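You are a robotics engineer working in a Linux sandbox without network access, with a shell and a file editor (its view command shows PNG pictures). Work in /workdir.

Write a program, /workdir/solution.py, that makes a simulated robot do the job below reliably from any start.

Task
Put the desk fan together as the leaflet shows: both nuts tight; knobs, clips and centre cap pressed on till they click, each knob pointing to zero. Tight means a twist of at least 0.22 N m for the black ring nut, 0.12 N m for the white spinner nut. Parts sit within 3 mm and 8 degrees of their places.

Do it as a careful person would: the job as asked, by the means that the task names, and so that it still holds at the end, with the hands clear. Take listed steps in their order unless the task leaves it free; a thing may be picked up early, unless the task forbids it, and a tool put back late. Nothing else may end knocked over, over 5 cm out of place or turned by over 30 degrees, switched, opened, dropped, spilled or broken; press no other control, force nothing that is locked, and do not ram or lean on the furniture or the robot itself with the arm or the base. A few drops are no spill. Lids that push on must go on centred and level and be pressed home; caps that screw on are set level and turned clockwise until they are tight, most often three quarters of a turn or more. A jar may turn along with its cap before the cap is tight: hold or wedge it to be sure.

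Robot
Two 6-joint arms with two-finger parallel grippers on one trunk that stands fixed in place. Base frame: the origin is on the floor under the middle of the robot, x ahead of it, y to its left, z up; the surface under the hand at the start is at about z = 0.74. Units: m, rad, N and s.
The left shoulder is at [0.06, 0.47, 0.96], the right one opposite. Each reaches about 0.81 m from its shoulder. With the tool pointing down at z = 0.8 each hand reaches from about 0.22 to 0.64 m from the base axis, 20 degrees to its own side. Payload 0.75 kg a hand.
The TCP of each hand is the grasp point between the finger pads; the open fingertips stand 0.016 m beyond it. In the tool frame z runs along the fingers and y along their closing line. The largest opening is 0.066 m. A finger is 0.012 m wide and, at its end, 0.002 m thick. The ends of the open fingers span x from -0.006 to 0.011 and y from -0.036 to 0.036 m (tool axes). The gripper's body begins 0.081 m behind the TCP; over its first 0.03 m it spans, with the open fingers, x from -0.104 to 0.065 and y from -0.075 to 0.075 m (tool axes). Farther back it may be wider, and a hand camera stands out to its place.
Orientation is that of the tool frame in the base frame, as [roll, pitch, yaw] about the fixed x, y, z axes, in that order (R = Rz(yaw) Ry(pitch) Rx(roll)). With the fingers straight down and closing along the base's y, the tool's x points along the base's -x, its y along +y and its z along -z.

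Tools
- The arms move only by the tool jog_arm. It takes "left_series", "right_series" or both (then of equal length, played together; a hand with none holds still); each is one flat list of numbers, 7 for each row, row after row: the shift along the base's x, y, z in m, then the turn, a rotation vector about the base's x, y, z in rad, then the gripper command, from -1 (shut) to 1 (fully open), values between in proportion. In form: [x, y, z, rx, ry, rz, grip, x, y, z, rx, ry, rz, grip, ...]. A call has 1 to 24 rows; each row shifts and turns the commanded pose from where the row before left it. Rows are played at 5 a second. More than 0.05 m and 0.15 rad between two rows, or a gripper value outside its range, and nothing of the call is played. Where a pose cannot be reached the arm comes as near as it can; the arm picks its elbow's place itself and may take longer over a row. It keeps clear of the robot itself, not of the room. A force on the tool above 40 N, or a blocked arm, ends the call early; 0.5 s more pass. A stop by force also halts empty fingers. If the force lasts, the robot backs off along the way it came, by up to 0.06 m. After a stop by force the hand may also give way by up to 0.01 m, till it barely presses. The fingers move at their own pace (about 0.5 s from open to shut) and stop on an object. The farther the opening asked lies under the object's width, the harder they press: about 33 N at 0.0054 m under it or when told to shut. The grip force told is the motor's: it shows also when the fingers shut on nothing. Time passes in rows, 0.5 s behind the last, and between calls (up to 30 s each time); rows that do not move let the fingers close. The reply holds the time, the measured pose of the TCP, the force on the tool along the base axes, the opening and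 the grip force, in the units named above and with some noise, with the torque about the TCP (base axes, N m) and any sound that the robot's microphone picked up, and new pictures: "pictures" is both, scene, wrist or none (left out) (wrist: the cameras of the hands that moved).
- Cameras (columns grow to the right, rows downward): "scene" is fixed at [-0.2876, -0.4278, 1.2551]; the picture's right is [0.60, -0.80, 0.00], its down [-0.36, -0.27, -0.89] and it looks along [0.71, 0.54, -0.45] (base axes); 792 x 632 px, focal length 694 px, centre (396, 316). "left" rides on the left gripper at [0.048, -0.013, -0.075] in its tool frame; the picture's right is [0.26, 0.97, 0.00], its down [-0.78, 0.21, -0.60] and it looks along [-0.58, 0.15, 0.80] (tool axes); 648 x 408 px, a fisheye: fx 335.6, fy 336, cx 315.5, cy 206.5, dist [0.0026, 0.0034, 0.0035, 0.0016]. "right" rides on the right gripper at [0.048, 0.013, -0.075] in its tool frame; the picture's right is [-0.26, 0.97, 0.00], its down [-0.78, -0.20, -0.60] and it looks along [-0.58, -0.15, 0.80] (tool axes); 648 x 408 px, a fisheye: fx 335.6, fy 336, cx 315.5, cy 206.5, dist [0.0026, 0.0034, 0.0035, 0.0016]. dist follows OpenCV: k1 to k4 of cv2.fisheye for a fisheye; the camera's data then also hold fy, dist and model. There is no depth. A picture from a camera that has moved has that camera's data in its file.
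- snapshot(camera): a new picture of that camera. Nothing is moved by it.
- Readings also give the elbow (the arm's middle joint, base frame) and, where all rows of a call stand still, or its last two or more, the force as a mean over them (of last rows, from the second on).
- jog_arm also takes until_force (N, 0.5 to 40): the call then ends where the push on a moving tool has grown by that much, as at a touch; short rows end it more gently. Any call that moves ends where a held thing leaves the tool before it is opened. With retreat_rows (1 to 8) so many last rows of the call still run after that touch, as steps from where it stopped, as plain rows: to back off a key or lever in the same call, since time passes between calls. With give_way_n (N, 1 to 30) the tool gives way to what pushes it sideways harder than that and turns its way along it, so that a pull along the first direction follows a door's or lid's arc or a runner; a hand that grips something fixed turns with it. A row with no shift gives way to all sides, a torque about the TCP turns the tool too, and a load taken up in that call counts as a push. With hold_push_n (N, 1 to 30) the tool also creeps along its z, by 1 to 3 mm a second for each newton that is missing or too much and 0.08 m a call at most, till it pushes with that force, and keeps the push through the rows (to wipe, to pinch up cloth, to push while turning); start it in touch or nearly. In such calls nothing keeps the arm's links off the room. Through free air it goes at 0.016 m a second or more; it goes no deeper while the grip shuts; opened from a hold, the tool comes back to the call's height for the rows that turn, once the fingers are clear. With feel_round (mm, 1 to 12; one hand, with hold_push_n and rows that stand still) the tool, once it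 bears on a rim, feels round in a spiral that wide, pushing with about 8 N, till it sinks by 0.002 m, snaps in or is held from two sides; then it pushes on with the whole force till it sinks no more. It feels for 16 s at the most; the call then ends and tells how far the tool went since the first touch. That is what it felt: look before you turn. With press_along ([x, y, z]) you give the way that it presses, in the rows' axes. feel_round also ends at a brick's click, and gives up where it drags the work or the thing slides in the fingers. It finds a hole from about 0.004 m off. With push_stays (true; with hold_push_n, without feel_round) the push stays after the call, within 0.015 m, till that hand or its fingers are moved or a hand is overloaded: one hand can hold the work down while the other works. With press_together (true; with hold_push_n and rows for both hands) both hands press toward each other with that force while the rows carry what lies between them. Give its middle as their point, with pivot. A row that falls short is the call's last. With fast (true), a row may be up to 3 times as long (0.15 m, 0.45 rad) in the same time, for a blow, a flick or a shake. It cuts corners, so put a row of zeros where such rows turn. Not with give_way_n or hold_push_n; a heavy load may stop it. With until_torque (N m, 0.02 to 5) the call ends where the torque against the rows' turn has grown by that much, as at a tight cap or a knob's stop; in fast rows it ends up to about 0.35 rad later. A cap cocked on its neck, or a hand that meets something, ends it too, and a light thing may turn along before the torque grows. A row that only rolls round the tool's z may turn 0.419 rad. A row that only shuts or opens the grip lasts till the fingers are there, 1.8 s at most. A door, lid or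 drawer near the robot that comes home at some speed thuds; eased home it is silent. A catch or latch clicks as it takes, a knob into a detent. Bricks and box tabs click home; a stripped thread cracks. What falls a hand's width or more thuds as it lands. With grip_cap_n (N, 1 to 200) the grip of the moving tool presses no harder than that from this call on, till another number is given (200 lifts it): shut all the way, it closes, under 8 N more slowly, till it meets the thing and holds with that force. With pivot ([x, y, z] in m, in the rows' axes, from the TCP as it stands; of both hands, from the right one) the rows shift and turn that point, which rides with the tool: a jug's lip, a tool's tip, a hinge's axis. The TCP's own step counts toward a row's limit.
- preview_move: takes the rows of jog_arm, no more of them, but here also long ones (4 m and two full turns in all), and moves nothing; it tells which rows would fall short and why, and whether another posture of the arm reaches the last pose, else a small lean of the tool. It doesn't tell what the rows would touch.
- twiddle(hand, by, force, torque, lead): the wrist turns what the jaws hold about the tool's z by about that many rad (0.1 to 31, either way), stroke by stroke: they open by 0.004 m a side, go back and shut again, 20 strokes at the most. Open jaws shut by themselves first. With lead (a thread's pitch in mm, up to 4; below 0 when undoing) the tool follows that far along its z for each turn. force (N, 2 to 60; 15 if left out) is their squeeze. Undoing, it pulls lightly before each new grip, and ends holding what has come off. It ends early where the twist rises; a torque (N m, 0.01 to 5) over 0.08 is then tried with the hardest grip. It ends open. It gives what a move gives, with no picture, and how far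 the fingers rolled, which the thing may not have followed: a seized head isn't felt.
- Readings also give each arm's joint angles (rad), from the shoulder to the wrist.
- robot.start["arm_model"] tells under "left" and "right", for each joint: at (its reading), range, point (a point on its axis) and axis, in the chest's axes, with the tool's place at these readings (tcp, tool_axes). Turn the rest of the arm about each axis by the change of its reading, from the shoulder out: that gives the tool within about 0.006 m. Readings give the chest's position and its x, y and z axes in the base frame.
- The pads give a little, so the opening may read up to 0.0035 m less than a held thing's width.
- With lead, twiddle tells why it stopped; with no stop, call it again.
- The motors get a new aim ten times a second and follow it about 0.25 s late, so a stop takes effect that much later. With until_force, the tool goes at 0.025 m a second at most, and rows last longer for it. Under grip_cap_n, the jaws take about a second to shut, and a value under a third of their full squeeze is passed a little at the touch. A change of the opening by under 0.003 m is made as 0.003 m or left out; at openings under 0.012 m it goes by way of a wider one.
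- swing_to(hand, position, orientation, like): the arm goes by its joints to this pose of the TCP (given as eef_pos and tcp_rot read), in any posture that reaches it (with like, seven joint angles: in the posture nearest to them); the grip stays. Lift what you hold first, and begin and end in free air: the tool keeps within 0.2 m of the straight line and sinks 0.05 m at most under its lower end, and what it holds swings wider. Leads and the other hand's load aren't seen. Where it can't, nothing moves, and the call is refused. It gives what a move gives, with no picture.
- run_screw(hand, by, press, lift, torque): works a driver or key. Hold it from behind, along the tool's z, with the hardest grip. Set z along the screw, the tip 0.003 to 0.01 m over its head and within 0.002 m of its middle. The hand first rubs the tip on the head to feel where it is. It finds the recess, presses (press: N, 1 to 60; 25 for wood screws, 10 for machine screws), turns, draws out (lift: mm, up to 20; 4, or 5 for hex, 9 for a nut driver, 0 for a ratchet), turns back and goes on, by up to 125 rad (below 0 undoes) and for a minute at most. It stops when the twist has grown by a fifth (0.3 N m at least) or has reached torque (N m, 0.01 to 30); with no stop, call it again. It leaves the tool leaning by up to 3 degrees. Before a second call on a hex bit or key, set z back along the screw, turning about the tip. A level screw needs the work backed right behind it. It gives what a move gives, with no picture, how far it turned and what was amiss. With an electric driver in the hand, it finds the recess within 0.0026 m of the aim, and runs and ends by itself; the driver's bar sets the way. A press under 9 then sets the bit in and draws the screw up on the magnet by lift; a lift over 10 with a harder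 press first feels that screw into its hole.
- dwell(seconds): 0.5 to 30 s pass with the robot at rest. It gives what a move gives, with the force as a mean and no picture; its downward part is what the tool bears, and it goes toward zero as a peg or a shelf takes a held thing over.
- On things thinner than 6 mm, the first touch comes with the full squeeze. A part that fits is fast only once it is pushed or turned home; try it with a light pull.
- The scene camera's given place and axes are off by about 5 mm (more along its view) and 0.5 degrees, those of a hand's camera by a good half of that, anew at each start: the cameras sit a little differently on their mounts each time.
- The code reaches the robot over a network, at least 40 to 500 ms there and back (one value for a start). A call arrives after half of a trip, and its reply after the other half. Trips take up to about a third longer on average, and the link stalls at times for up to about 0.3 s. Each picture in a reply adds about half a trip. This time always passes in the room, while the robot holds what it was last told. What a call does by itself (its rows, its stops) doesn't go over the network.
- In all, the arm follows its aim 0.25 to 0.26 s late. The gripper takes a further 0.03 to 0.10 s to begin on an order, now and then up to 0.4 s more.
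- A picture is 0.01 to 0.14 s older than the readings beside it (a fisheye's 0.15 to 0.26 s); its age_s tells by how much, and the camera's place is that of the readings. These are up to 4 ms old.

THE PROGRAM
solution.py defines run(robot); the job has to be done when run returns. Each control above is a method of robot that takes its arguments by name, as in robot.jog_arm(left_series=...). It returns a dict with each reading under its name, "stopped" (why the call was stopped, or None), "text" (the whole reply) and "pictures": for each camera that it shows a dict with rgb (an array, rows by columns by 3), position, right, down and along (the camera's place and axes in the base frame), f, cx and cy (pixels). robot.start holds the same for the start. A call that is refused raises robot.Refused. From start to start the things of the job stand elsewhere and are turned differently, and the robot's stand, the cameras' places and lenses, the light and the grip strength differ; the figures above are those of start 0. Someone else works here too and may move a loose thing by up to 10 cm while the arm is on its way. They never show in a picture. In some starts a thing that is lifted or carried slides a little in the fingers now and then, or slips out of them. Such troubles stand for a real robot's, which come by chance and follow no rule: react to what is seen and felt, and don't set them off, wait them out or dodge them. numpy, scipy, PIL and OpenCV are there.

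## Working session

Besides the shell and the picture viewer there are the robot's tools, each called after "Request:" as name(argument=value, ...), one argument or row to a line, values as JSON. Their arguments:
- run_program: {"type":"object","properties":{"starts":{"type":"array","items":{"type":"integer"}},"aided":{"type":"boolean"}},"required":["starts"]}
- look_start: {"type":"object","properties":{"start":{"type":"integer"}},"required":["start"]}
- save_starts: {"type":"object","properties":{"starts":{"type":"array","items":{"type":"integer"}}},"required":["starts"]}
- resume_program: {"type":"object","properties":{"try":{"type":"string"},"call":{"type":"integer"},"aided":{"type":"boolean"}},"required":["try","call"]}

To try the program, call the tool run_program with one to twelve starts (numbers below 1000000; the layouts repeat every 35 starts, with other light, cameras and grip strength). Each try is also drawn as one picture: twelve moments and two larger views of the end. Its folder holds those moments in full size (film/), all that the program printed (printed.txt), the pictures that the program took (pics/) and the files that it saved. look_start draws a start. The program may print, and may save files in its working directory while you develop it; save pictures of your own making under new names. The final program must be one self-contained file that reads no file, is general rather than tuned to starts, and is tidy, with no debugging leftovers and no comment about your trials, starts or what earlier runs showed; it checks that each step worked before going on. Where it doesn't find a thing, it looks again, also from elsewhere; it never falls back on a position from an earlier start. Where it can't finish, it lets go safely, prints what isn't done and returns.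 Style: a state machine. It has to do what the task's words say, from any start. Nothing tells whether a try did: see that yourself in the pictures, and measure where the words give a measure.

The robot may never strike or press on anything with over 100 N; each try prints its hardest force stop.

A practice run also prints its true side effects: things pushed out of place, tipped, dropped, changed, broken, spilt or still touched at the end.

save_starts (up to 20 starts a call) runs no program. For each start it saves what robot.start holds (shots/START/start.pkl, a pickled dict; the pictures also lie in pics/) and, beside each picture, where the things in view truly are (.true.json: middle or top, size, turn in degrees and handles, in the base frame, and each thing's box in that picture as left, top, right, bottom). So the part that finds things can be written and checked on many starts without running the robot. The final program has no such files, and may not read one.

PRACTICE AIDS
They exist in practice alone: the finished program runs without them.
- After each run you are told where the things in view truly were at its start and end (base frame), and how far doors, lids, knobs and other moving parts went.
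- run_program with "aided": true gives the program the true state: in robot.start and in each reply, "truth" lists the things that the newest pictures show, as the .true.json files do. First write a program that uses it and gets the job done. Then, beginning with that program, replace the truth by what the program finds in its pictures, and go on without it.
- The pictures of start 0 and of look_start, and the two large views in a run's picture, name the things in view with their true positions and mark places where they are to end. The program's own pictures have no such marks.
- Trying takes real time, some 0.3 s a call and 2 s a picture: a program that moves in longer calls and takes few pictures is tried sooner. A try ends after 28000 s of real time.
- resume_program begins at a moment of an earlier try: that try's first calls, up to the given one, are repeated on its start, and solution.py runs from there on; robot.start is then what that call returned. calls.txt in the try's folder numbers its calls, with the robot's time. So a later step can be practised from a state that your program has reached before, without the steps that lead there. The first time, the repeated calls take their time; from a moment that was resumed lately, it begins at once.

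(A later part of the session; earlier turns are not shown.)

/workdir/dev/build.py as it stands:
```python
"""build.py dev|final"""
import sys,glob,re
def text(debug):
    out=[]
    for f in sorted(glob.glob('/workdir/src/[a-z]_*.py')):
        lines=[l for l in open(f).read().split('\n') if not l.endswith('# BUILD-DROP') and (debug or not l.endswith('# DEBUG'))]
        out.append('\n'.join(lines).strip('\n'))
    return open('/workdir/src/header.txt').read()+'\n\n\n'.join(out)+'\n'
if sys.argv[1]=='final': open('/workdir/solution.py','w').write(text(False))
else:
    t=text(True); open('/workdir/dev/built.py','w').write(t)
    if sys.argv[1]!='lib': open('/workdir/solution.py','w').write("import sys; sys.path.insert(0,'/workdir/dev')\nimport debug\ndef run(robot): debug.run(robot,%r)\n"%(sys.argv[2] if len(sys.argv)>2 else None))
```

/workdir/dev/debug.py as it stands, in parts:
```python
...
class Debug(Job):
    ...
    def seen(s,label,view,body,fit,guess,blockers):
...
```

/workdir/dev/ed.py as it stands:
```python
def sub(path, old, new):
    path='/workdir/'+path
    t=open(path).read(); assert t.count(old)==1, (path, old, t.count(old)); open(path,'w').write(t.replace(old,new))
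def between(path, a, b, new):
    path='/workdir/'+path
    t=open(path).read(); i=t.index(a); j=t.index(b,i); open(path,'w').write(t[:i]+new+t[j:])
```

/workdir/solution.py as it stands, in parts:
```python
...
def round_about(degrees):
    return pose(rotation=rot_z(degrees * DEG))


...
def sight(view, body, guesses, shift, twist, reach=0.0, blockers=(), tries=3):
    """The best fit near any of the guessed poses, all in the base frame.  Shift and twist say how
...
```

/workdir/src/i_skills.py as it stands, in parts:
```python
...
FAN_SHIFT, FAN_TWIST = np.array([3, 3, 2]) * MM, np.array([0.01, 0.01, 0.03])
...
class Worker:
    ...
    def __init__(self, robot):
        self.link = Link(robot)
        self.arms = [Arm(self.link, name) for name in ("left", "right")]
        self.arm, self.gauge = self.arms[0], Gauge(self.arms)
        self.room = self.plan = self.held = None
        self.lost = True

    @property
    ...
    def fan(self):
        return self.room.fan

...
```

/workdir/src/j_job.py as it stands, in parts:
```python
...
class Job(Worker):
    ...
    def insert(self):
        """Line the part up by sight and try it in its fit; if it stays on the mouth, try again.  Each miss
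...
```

```bash
cd /workdir && sed -n 1960,2460p solution.py
```

```text
            options.append([sight(other, body, [where], FAN_SHIFT, FAN_TWIST, 8 * MM) for other in views])
        fits = max(options, key=lambda fits: sum(fit.merit for fit in fits), default=[])
        if sum(fit.merit for fit in fits) < 0.08 * max(sum(fit.count for fit in fits), 1000):
            raise Lost("the fan is not in sight")
        self.fan.pose = max(fits, key=lambda fit: fit.merit).pose

    def recognise(self, view, reach):
        """Find the planned part again near its place, with the help of the last pictures of it, and move
        the grasp along with it.  Tells whether the plan still suits the way it lies."""
        thing, kind, blockers = self.plan.thing, self.kind, self.room.blockers(self.plan.thing)
        views = thing.views = thing.views[-2:] + [view]
        where = end_for_end(views, kind, examine(views, kind, thing.middle[:2], self.room.board, reach, blockers)[1].pose)
        fit = pin_down(view, kind, [where], (3 * MM, 3 * MM, 2 * MM), (1 * DEG, 1 * DEG, 5 * DEG), 5 * MM * kind.small, blockers)
        if fit.support < 0.45:
            self.rejected.append(thing)
            raise Lost(f"the {kind.name} is not where it was")
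        before, old = thing.middle, thing.pose
        thing.pose = min((fit.pose @ round_about(yaw) for yaw in range(0, 360, kind.period or 2)),
                         key=lambda turned: norm(difference(turned, old)[3:]))
        step = difference(thing.pose, old)
        self.plan.grasp = pose(thing.middle, rot_z(step[5])) @ pose(-before) @ self.plan.grasp
        if kind is STAND:
            self.fan.pose = thing.pose
        return norm(step[:3]) < 12 * MM and norm(step[3:]) < 8 * DEG

    def find_held(self, view, shift, twist, blockers=()):
        """Correct the pose of the part in the hand from this picture, also if it has slid.  Tells whether it shows."""
        if not self.grips:
            raise Setback(f"the {self.kind.name} has slipped out")
        tool, body = self.arm.tool, self.kind.body
        guesses = [tool @ self.held @ round_about(yaw) for yaw in ((0, -3, 3, -6, 6) if self.kind in GUARDS + KNOBS else (0,))]
        fit = sight(view, body, guesses, shift, (twist, twist, 0.06 if self.kind in KNOBS else twist), 0.0, blockers)
        if fit.support < 0.65:
            pads = placed(TIP_X, 0, TIP_Z - 4)
            slid = [tool @ nudged(pads, step) @ inverse(pads) @ self.held for step in (RIM_SLIPS if self.kind is WHITE_GUARD else SLIPS)]
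            other = sight(view, body, slid, 2 * MM, 0.06, 0.0, blockers)
            luck = max(0.1, 1.4 / math.sqrt(other.count + 1))
            fit = other if other.support > max(fit.support + luck, 0.55) else fit
        if fit.support > 0.35:
            self.held = inverse(tool) @ fit.pose
        return fit.support > 0.35

    def need_held(self, view, shift, twist, blockers=()):
        if not self.find_held(view, shift, twist, blockers):
            raise Setback(f"the {self.kind.name} does not show between the fingers")

    def at_height(self, height):
        """The pose of the part over its seat with its underside so high above the stand's."""
        return self.fan.pose @ raised(self.plan.seat, height - self.plan.seat[2, 3])

    def height_of(self, where):
        return (inverse(self.fan.pose) @ where)[2, 3]

    def off_seat(self, where):
        """The step from the part's seat to this pose, in the stand's frame."""
        return difference(inverse(self.fan.pose) @ where, self.plan.seat)

    def find_both(self, view, shaded=False):
        """Correct the poses of the held part and of the fan below it.  Down in its own shadow the part
        need not show, and a clip cannot be told from the shadow.  The teal guard and the propeller
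        hide too much of the fan to tell much about it."""
        if not shaded or self.kind is not CLIP:
            (self.find_held if shaded else self.need_held)(view, 1.2 * MM, 0.02, [(NECK_AND_SHAFT, self.fan.pose)])
        hiding = [(self.kind.cover, self.arm.tool @ self.held)]
        if self.kind is TEAL_GUARD:
            self.find_fan(view, hiding, 0.1)
        elif self.kind is not PROPELLER or not self.find_fan(view, hiding, 0.2):
            self.need_fan(view, hiding)

    def find_on_fan(self, view, heights, shift, twist):
        """The fit of the part that has been let go over its seat, at about one of these heights."""
        self.find_fan(view, [(self.kind.cover, self.at_height(heights[0]))])
        blockers, guesses = [(self.fan.body, self.fan.pose)], list(map(self.at_height, heights))
        if self.kind is PROPELLER:
            guesses += spun(guesses[0], PROPELLER, 5)
        if self.kind is TEAL_GUARD:
            guesses += [guesses[0] @ round_about(yaw) for yaw in (-9, -6, -3, 3, 6, 9)]
        fit = sight(view, self.kind.body, guesses, shift, twist, 0.0, blockers)
        if self.kind in GUARDS and fit.support < 0.6:
            askew = [guesses[0] @ pose(0.3 * tilt * MM * UP, rot_z(way * DEG) @ rot_y(tilt * DEG) @ rot_z((yaw - way) * DEG))
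                     for way in range(0, 360, 30) for tilt in (8, 18, 28) for yaw in range(-40, 45, 10)]
            fit = max(fit, sight(view, self.kind.body, askew, 6 * MM, 0.1, 12 * MM, blockers, tries=12), key=lambda fit: fit.support)
        return fit

    def lower(self, target, *steps):
        """Take the held part down to the target's place, and tell how far above it stays.  The steps are
        heights above the target: it halts at the first, and makes up for its drift by the next."""
        arm = self.arm
        end = pose(target[:3, 3] - (arm.tool @ self.held)[:3, 3]) @ arm.tool
        first, *others = (raised(end, height) for height in (*steps, 0))
        arm.move(first, free=False, pace=0.004, rest=1)
        if others:
            arm.drag(*others)
        return self.height_of(arm.tool @ self.held) - self.height_of(target)


# ----------------------------------------------------------------------------------------------
# The job as a state machine.  Each state does one step, checks it, and returns the next state.
# ----------------------------------------------------------------------------------------------

CLICKING, HIDING = (*KNOBS, CLIP, CAP), (*GUARDS, PROPELLER, CAP)
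LIGHT_GRIP = {RING_NUT: 8, SPINNER_NUT: 6}
TIGHT = {RING_NUT: 0.34, SPINNER_NUT: 0.22}  # N m as read, which takes in the wrist's own friction
AIMS = np.array([(0, 0, 0)] * 3 + [(1.1, 0, 0), (-1.1, 0, 0), (0, 0, 0), (0, 0.9, 0), (0, -0.9, 0), (0, 0, 0)]) * MM
SCREWING_TIPS = 5 * MM  # how high the fingertips stand above a nut's underside
MOST_SETBACKS, MOST_PLANS, MOST_STROKES = 8, 24, 24


class Job(Worker):
    def __init__(self, robot):
        super().__init__(robot)
        self.offered, self.snug = False, 0
        self.unsure = None  # the plan of a part that may be on the fan
        self.advance()

    def run(self, state):
        while state:
            try:
                state = state()
            except Setback as setback:
                print(f"Setback in step '{state.__name__}': {setback}")
                self.setbacks += 1
                self.shunned += [self.plan] if self.plan else []
                self.lost |= isinstance(setback, Lost) or self.setbacks % 3 == 0
                state = None if state == self.give_up else self.recover if self.setbacks <= MOST_SETBACKS else self.give_up
        missing = ORDER[len(self.fan.parts):] if self.room else ORDER
        print("Not done: " + ", ".join(kind.name for kind in missing) if missing else "The fan is put together.")

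    def advance(self):
        """Start the counts of attempts afresh, since the job has got on."""
        self.setbacks = self.plans = 0
        self.rejected, self.shunned = [], []

    def begin(self):
        """Take both arms out of each other's way."""
        self.use(self.arms[1])
        return self.survey

    def survey(self):
        """Look the table over, and find the fan and the parts that are still loose.  One that does not
        show now is taken to lie where it showed before, until a closer look, unless it has been handled."""
        last_seen = self.plan.thing.middle if self.plan and self.setbacks > 1 else None
        untouched = self.room.without(*self.rejected, *(plan.thing for plan in self.shunned)).things if self.room else []
        views = self.sweep((0, 25, -25)[self.setbacks % 3])
        if self.room and self.fan.has(WHITE_GUARD):
            closer = self.circle(apply(self.fan.pose, 60 * MM * UP), 0.27, 4)
            self.seek_fan(closer[::-1])
            views, things = views + closer, []
        elif self.calibrate(views):
            things = self.room.things
        elif self.unsure and self.fan.due is WHITE_GUARD:
            return self.revisit
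        else:
            raise Lost("the stand is not in sight")
        if last_seen is not None:
            views += self.circle(np.r_[last_seen[:2], BOARD_Z], 0.22, 3)
        wanted = [kind for kind in ORDER[len(self.fan.parts):] if all(thing.kind is not kind for thing in things)]
        doubted = [thing for thing in self.rejected if sum(thing.covers(other.middle) for other in self.rejected) > 1]
        found = find_things(views, wanted, self.room.board, things + self.fan.pieces + doubted)
        for thing in untouched + doubted:
            alike = [other for other in found if other.kind is thing.kind]
            if len(alike) < wanted.count(thing.kind) and not any(other.covers(thing.middle) for other in found):
                found.append(thing)
        self.room = Room(self.arms, self.room.board, self.fan, things + found)
        if self.unsure and sum(thing.kind is self.fan.due for thing in things + found) < ORDER[len(self.fan.parts):].count(self.fan.due):
            return self.revisit
        if len(found) < len(wanted) and self.setbacks < 2:
            raise Lost("not all parts are in sight")
        self.lost = False
        return self.choose

    def revisit(self):
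        """A part that was let go on the fan and is not on the table may be in its place after all."""
        plan = self.plan = self.unsure
        self.use(plan.arm)
        self.arm.opening, self.offered, self.lost = self.kind.release, True, False
        self.room.things = self.room.without(plan.thing).things + [plan.thing]
        self.travel(self.at_height(SEATS[self.kind].top + 8 * MM) @ inverse(plan.goal) @ plan.end)
        return self.inspect

    def choose(self):
        """Decide what to move next, with which arm and where to."""
        if len(self.fan.parts) == len(ORDER):
            return self.finish
        self.plans += 1
        if self.plans > MOST_PLANS:
            return self.give_up
        self.fan.pose, self.offered = levelled(self.fan.pose), False
        self.room.shunned = self.shunned
        plan, self.room.near = self.room.next_plan(), None
        if plan is None:
            raise Lost(f"there is no way to get the {self.fan.due.name} to its place")
        self.use(plan.arm)
        self.plan, self.arm.opening = plan, plan.thing.kind.opening
        return self.rehearse if plan.mounts and self.kind in HIDING else self.approach

    def rehearse(self):
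        """The part will hide the fan, so look at the fan first from where the hand will be."""
        seat = SEATS[self.kind]
        view = self.look_from(raised(self.plan.end, seat.mouth - seat.end + 6 * MM))
        self.need_fan(view)
        if self.kind is TEAL_GUARD:
            self.fan.pose = self.find_turn(view, self.fan.pose).pose
        return self.approach

    def approach(self):
        """Look at the part from some way off and from just above it."""
        plan, arm, hover = self.plan, self.arm, self.kind.hover
        posture = arm.joints_for(raised(plan.grasp, hover))
        vantages = sorted(self.room.vantages(arm, plan.thing.middle, 0.2), key=lambda tool: norm(arm.joints_for(tool) - posture))
        if not vantages or self.recognise(self.look_from(vantages[0]), 20 * MM):
            if self.recognise(self.look_from(raised(plan.grasp, hover)), 8 * MM if vantages else 20 * MM):
                return self.take
        self.room.near = plan
        return self.choose

    def take(self, grasp=None):
        """Close the fingers on the part, lift it, and see how it sits in the hand."""
        arm, grasp, kind = self.arm, self.plan.grasp if grasp is None else grasp, self.kind
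        arm.settle(raised(grasp, (20 if kind is STAND else 12) * MM), height=3 * MM)
        arm.move(grasp, rest=1, pace=0.012)
        arm.settle(grasp, tolerance=1 * MM)
        if norm(difference(arm.tool, grasp)[:3]) > 6 * MM:
            raise Setback(f"the hand does not get down to the {kind.name}")
        held, self.plan.thing.views = inverse(arm.tool) @ self.plan.thing.pose, []
        arm.grip(0, rest=3, grip_cap_n=200)
        if not self.grips:
            raise Setback(f"the fingers have missed the {kind.name}")
        if kind is STAND:
            return self.shove
        self.held, self.unsure = as_held(kind, held), None if kind is self.fan.due else self.unsure
        self.need_held(self.rise(30 * MM), 2 * MM, 0.03)
        return self.carry

    def shove(self):
        """Slide or turn the stand on the board, taking some of its weight."""
        arm, stand = self.arm, self.plan.thing
        held = inverse(levelled(stand.pose)) @ arm.tool
        for where in self.plan.goal:
            arm.move(raised(where @ held, 4 * MM), free=False, pace=0.005, rest=1)
            self.fan.pose = stand.pose = levelled(arm.tool @ inverse(held))
        for _ in range(3):
            arm.drag(self.plan.goal[-1] @ inverse(stand.pose) @ arm.tool)
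            self.fan.pose = stand.pose = levelled(arm.tool @ inverse(held))
        arm.relax()
        self.open(STAND.opening)
        self.recognise(self.rise(STAND.hover), 20 * MM)
        if self.room.stand_legs():
            return self.choose
        self.advance()
        return self.survey

    def carry(self):
        """Settle where the part can go, the way it sits in the hand."""
        thing, room = self.plan.thing, self.room
        thing.pose = self.arm.tool @ self.held
        if self.plan.mounts:
            plan = None if self.lost else room.mounting(thing, self.arm, self.plan.seat) or room.mounting(thing, self.arm)
            plan = plan or room.ferrying(thing, holder=self.arm) or self.plan.turned_back()
            plan.grasp, self.plan = self.plan.grasp, plan
        return self.offer if self.plan.mounts else self.put_down

    def put_down(self):
        """Set the part on the board, and see how it has come to lie."""
        arm, thing, end, board = self.arm, self.plan.thing, self.plan.end, self.room.board
        self.travel(raised(end, 30 * MM), rest=1)
        skin = apply(end @ self.held, self.kind.skin)
        clear = min((skin[:, 2] - board.ground(skin)).min(), tip_heights(end, [self.kind.width], board)[0])
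        arm.settle(raised(end, 5 * MM - clear), tolerance=2 * MM, height=2 * MM)
        arm.move(raised(arm.tool, -8 * MM), free=False, pace=0.004, rest=1)
        arm.relax()
        thing.pose = arm.tool @ self.held
        self.open(self.kind.release)
        self.unsure = None if self.kind is self.fan.due else self.unsure
        self.recognise(self.rise(self.kind.hover), 20 * MM)
        return self.survey if self.lost else self.choose

    def offer(self):
        """Bring the part over its seat, and down to the mouth of the fit."""
        seat = SEATS[self.kind]
        self.clicks, self.strokes, self.snug, self.unsure = self.link.clicks, 0, 0, self.plan
        self.find_both(self.look_from(self.at_height(seat.top + 12 * MM) @ inverse(self.held)))
        self.offered = True
        if seat.top > seat.mouth:
            self.arm.settle(self.at_height(seat.top + 6 * MM), self.held, 1 * MM, 3 * MM)
        return self.insert

    def insert(self):
        """Line the part up by sight and try it in its fit; if it stays on the mouth, try again.  Each miss
        tilts a clip in the fingers, which does not show, so it gets few tries with one grip."""
        arm, seat = self.arm, SEATS[self.kind]
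        depth, lever = min(5 * MM, seat.mouth - seat.rest), 0.12 if self.kind in GUARDS else 0.02
        for attempt, aside in enumerate(AIMS[:2] if self.kind is CLIP else AIMS):
            arm.settle(self.at_height(seat.mouth + 7 * MM), self.held, 1.5 * MM, 2.5 * MM, lever)
            self.find_both(arm.look())
            shift = pose(rot_z(heading(arm.tool[:3, 0])) @ aside)
            arm.settle(shift @ self.at_height(seat.mouth + 7.5 * MM), self.held, 0.6 * MM, 2.5 * MM, lever)
            short = self.lower(shift @ self.at_height(seat.mouth - depth - 1 * MM), depth + 4.5 * MM, depth + 2 * MM)
            if short > depth / 2 + 1 * MM and attempt % 3 == 2 and self.kind in KNOBS:
                arm.feel(self.held)
            self.find_both(arm.look(), shaded=True)
            miss = self.off_seat(arm.tool @ self.held)
            if norm(miss[:2]) < 3 * MM and miss[2] < seat.mouth - seat.end - depth / 2:
                return self.seat
            self.find_both(arm.view(arm.move(raised(arm.tool, 12 * MM), free=False, pace=0.005, rest=2, look=True)))
        raise Setback(f"the {self.kind.name} does not go on")

    def seat(self):
        """Let the part down as far as it goes by itself."""
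        seat = SEATS[self.kind]
        for _ in range(3):
            if self.height_of(self.arm.tool @ self.held) < seat.rest + 1 * MM:
                break
            self.lower(self.at_height(seat.rest - 1.5 * MM))
        if self.kind not in CLICKING + NUTS:
            return self.let_go
        if self.height_of(self.arm.tool @ self.held) > seat.rest + 2.2 * MM:
            raise Setback(f"the {self.kind.name} does not go down")
        return self.press if self.kind in CLICKING else self.catch_thread

    @property
    def fast(self):
        """Whether the part has clicked on, or has shown often enough that it is tight."""
        if self.kind in CLICKING:
            return self.link.clicks > self.clicks
        return self.snug >= (2 if self.height < SEATS[self.kind].end + 1.7 * MM else 4)

    def push(self, frame, forces):
        """Push down ever harder until there is a click."""
        start = self.arm.tool[:3, 3]
        for force in forces:
            self.arm.bear(frame, force)
            if self.fast:
                break
            if norm(self.arm.tool[:3, 3] - start) > 8 * MM:
                raise Setback(f"the hand slides off the {self.kind.name}'s seat")

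    def press(self):
        """Press the held part on, and let go under a light push, since a pull would take it off again."""
        self.push(self.held, () if self.fast else (4, 8, 12, 16, 20))
        self.arm.bear(self.held, 3, rest=0)
        self.open(self.kind.release)
        return self.inspect

    def tap(self):
        """Press the part on with the shut fingertips, which can push harder than the grip holds."""
        arm = self.arm
        tip = placed(TIP_X + np.clip(-60 * arm.tool[2, 0], -4.8, 4.8), 0, TIP_Z)
        top = pose(apply(self.plan.thing.pose, UP * self.kind.height), arm.tool[:3, :3])
        arm.grip(0)
        arm.settle(raised(top, 4 * MM), tip, 0.7 * MM, 1.5 * MM)
        arm.move(raised(arm.tool, -6 * MM), free=False, pace=0.004, rest=1)
        self.push(tip, (8, 14, 20, 25, 30))
        arm.relax()
        arm.move(raised(arm.tool, 10 * MM), pace=0.01)
        if not self.fast:
            raise Setback(f"the {self.kind.name} does not click")
        return self.let_go

    def catch_thread(self):
        """Give the nut its first turn."""
        arm = self.arm
        arm.grip(0, grip_cap_n=8)
        arm.bear(self.held, 2)
        arm.roll(LAST_TWIST - arm.joints[5], until_torque=0.08)
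        self.height = SEATS[self.kind].rest
        return self.regrip

    def regrip(self):
        """Let go of the nut, turn the wrist back, and centre the fingers on the nut again."""
        arm, seat = self.arm, SEATS[self.kind]
        self.strokes += 1
        if self.strokes > MOST_STROKES:
            raise Setback(f"the {self.kind.name} does not get tight")
        arm.relax()
        self.open(self.kind.release + 2 * MM)
        view = arm.view(arm.roll(FIRST_TWIST - arm.joints[5], rest=2, look=True))
        fit = self.find_on_fan(view, [self.height], (0.4 * MM, 0.4 * MM, 1 * MM), 0.003)
        if fit.support < SHOWS:
            return self.inspect
        self.height = np.clip(self.height_of(fit.pose), seat.end, seat.mouth)
        axis, tool = self.fan.pose[:3, 2], arm.tool[:3, :3]
        grasp = pose(self.at_height(self.height + SCREWING_TIPS + TIP_Z * MM)[:3, 3], turn_between(tool[:, 2], -axis) @ tool)
        if norm(difference(grasp, arm.tool)[:2]) > 4 * MM:
            arm.move(raised(arm.tool, max(0.0, grasp[2, 3] + 14 * MM - arm.tool[2, 3])))
            arm.settle(raised(grasp, 14 * MM), tolerance=1 * MM, height=3 * MM)
        arm.settle(grasp, tolerance=0.6 * MM)
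        return self.screw

    @property
    def tips_on_nut(self):
        """How high the fingertips stand above the nut's underside."""
        return self.height_of(self.arm.tool @ placed(0, 0, TIP_Z)) - self.height

    def screw(self):
        """Turn the nut by one stroke of the wrist: with a light grip that lets it run true until its
        thread has caught, and from then on slowly and with the stand held down."""
        arm = self.arm
        caught = self.snug or self.height < SEATS[self.kind].rest - 0.7 * MM
        if self.tips_on_nut > self.kind.height - 2 * MM:
            return self.regrip
        arm.grip(0, grip_cap_n=200 if caught else LIGHT_GRIP[self.kind])
        if not self.grips or self.tips_on_nut < 2 * MM:
            return self.regrip
        if self.snug:
            return self.tighten
        arm.bear(np.eye(4), 6 if caught else 1.5, rest=0)
        stopped = arm.roll(LAST_TWIST - arm.joints[5], 0.1 if caught else 0.4, until_torque=0.08)["stopped"]
        return self.tighten if stopped and "torque" in stopped else self.regrip

    def tighten(self):
        """Grip hard, hold the stand down, and turn by small steps until the twist is enough.  The nut
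        counts as tight once it takes that twist again at once, after a fresh grip."""
        arm, goal, twist = self.arm, TIGHT[self.kind], 0.0
        arm.grip(0, grip_cap_n=200)
        arm.bear(np.eye(4), 9, rest=1)
        start = arm.joints[5]
        while twist < goal and arm.aim[5] < min(start + 0.8, JOINT_RANGE[1, 5]):
            arm.roll(np.clip((goal + 0.08 - twist) / 7, 0.015, 0.04))
            twist = -arm.reading("torque") @ arm.read_pose()[:3, 2]
        self.snug = 0 if twist < goal else self.snug + 1 if arm.joints[5] < start + 0.5 else 1
        return self.let_go if self.fast else self.regrip

    def let_go(self):
        self.arm.relax()
        self.open(self.kind.release)
        return self.inspect

    def inspect(self):
        """See that the part sits in its place."""
        kind, seat, thing = self.kind, SEATS[self.kind], self.plan.thing
        heights = [seat.end, seat.rest] + [seat.mouth] * (kind not in CLICKING)
        fit = self.find_on_fan(self.rise(30 * MM), heights, (1 * MM, 1 * MM, 2 * MM), 0.04)
        thing.pose, self.height = fit.pose, self.height_of(fit.pose)
        miss = self.off_seat(fit.pose)
        upright = fit.support > SHOWS and norm(miss[:2]) < 2.5 * MM and norm(miss[3:5]) < 6 * DEG
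        home = upright and miss[2] < 2.5 * MM and (kind is not TEAL_GUARD or abs(miss[5]) < 4 * DEG)
        if self.fast and kind in CLICKING or home and (self.fast or kind not in CLICKING + NUTS):
            self.room.things.remove(thing)
            self.fan.parts.append(Thing(kind, self.plan.seat))
            self.plan, self.unsure, self.offered = None, None, False
            self.advance()
            return self.choose
        if upright and kind in CLICKING + NUTS and self.height < (seat.mouth + seat.rest) / 2 + 1 * MM:
            return self.tap if kind in CLICKING else self.regrip
        if fit.support > 0.55 and (kind not in NUTS or self.height > seat.rest + 2 * MM) and self.setbacks % 2 == 0:
            return self.retake
        raise Lost(f"the {kind.name} is not in its place")

    def retake(self):
        """Take up a part that lies askew on the fan, with the grasp that it was brought with."""
        plan = self.plan
        self.setbacks += 1
        self.open(self.kind.opening)
        return self.take(plan.thing.pose @ inverse(plan.goal) @ plan.end)

    def recover(self):
        """Get the hand clear; then go on with what it holds, or else look afresh.  A part that has failed
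        at its seat is put back for a fresh grip."""
        arm = self.arm
        arm.relax()
        if self.held is not None and self.grips:
            arm.grip(0, grip_cap_n=200)
            above = SEATS[self.kind].top + 12 * MM - self.height_of(arm.tool @ self.held) if self.offered else 0
            self.lost |= not self.find_held(self.rise(max(above, 15 * MM)), 2 * MM, 0.03)
            if self.offered and not self.lost:
                self.plan = self.plan.turned_back()
            self.offered = False
            return self.carry
        self.open(min(max(arm.opening, arm.gap + 10 * MM), FULL_GAP))
        if self.offered and not self.lost:
            return self.inspect
        if arm.tool[2, 3] < 0.96:
            self.rise(30 * MM)
        return self.survey if self.lost else self.choose

    def give_up(self):
        """Set down what is held and withdraw."""
        if self.held is not None and self.grips and not self.offered:
            self.plan = self.plan.turned_back()
            self.put_down()
        self.arm.relax()
        self.open(min(max(self.arm.opening, self.arm.gap + 10 * MM), FULL_GAP))
        return self.finish()

    def finish(self):
        self.park()


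def run(robot):
    job = Job(robot)
    job.run(job.begin)
```

```bash
cd /workdir && grep -n "DEBUG" src/*.py | cut -c1-170 | head -70; grep -n "def find_turn" -A6 src/i_skills.py; grep -n "class Job" -A8 src/j_job.py
```

```text
src/g_finding.py:229:    find_things.options = []  # DEBUG
src/g_finding.py:242:                find_things.options.append((thing, options[-1][0], score))  # DEBUG
src/g_finding.py:255:    find_landmarks.log = []  # DEBUG
src/g_finding.py:261:            find_landmarks.log.append((kind.name[:5], [round(f.support, 2) for f in fits]))  # DEBUG
src/i_skills.py:111:        self.note("gauge", [sum(s[0] is a for s in self.gauge.sightings) for a in self.arms], *[a.errors[:6] / DEG for a in self.arms])  # DEBUG
src/i_skills.py:130:        self.seen("fan", view, fan.body, fit, fan.pose, blockers)  # DEBUG
src/i_skills.py:142:        self.seen("turn", view, self.fan.body, fit, self.fan.pose, ())  # DEBUG
src/i_skills.py:155:        self.note("sought", [round(sum(f.merit for f in fits)) for fits in options], [round(f.support, 2) for f in fits])  # DEBUG
src/i_skills.py:167:        self.seen("loose", view, kind.body, fit, thing.pose, blockers)  # DEBUG
src/i_skills.py:193:        self.seen("held", view, body, fit, guesses[0], blockers)  # DEBUG
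src/i_skills.py:238:        self.seen("on fan", view, self.kind.body, fit, self.at_height(SEATS[self.kind].end), blockers)  # DEBUG
src/j_job.py:24:            self.enter(state)  # DEBUG
src/j_job.py:72:        self.surveyed()  # DEBUG
src/j_job.py:103:        self.planned()  # DEBUG
src/j_job.py:136:        self.note("shut", held[:3, 3] / MM)  # DEBUG
src/j_job.py:208:            self.note("aimed", difference(arm.tool @ self.held, self.at_height(seat.mouth)) / MM, look=True)  # DEBUG
src/j_job.py:210:            self.note("probed", round(short / MM, 1), look=True)  # DEBUG
src/j_job.py:213:                self.note("felt", look=True)  # DEBUG
src/j_job.py:228:        self.note("seated", round((self.height_of(self.arm.tool @ self.held) - seat.rest) / MM, 1), look=True)  # DEBUG
src/j_job.py:247:            self.note("bear", force)  # DEBUG
src/j_job.py:282:        self.note("first stroke", look=True)  # DEBUG
src/j_job.py:319:        self.note("closed", round(self.tips_on_nut / MM, 1))  # DEBUG
src/j_job.py:326:        self.note("stroke", self.strokes, round(self.height / MM, 1), round(arm.joints[5], 2))  # DEBUG
src/j_job.py:339:            self.note("twist", round(twist, 3), round(arm.joints[5], 3))  # DEBUG
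139:    def find_turn(self, view, where):
140-        """The fit of the fan at about this place.  Only the guards' tabs show its turn, so all turns are tried."""
141-        fit = sight(view, self.fan.body, [where @ round_about(yaw) for yaw in range(-44, 45, 4)], FAN_SHIFT, FAN_TWIST)
142-        self.seen("turn", view, self.fan.body, fit, self.fan.pose, ())  # DEBUG
143-        return fit
144-
145-    def seek_fan(self, views):
15:class Job(Worker):
16-    def __init__(self, robot):
17-        super().__init__(robot)
18-        self.offered, self.snug = False, 0
19-        self.unsure = None  # the plan of a part that may be on the fan
20-        self.advance()
21-
22-    def run(self, state):
23-        while state:
```

```bash
cd /workdir && python - <<'E'
import sys; sys.path.insert(0,'dev')
from ed import sub
sub('src/i_skills.py','''        fit = sight(view, self.fan.body, [where @ round_about(yaw) for yaw in range(-44, 45, 4)], FAN_SHIFT, FAN_TWIST)
        self.seen("turn", view, self.fan.body, fit, self.fan.pose, ())  # DEBUG
        return fit
''','''        return sight(view, self.fan.body, [where @ round_about(yaw) for yaw in range(-44, 45, 4)], FAN_SHIFT, FAN_TWIST)
''')
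sub('src/j_job.py','''        self.offered, self.snug = False, 0
        self.unsure = None  # the plan of a part that may be on the fan
''','''        self.offered = False  # whether the part has been brought to its seat
        self.unsure = None  # the plan of a part that may be on the fan
        self.clicks = 0  # how many clicks had been heard before the part was offered
        self.height, self.strokes, self.snug = 0.0, 0, 0  # where a nut is, and how often it was turned and felt tight
''')
sub('src/i_skills.py','''        self.lost = True
''','''        self.lost, self.rejected = True, []
''')
E
python dev/build.py final && python -c "import solution" && awk 'length>135' solution.py | wc -l; grep -n "open(\|DEBUG\|import" solution.py | head -30; cp solution.py /tmp/final_061.py; cp solution.py dev/final_061.py
```

```text
3
8:import copy
9:import math
11:import cv2
12:import numpy as np
13:from scipy.optimize import least_squares
14:from scipy.spatial import ConvexHull
15:from scipy.spatial.transform import Rotation
1879:    def open(self, opening):
2206:        self.open(STAND.opening)
2233:        self.open(self.kind.release)
2302:        self.open(self.kind.release)
2336:        self.open(self.kind.release + 2 * MM)
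2386:        self.open(self.kind.release)
2414:        self.open(self.kind.opening)
2430:        self.open(min(max(arm.opening, arm.gap + 10 * MM), FULL_GAP))
2443:        self.open(min(max(self.arm.opening, self.arm.gap + 10 * MM), FULL_GAP))
```

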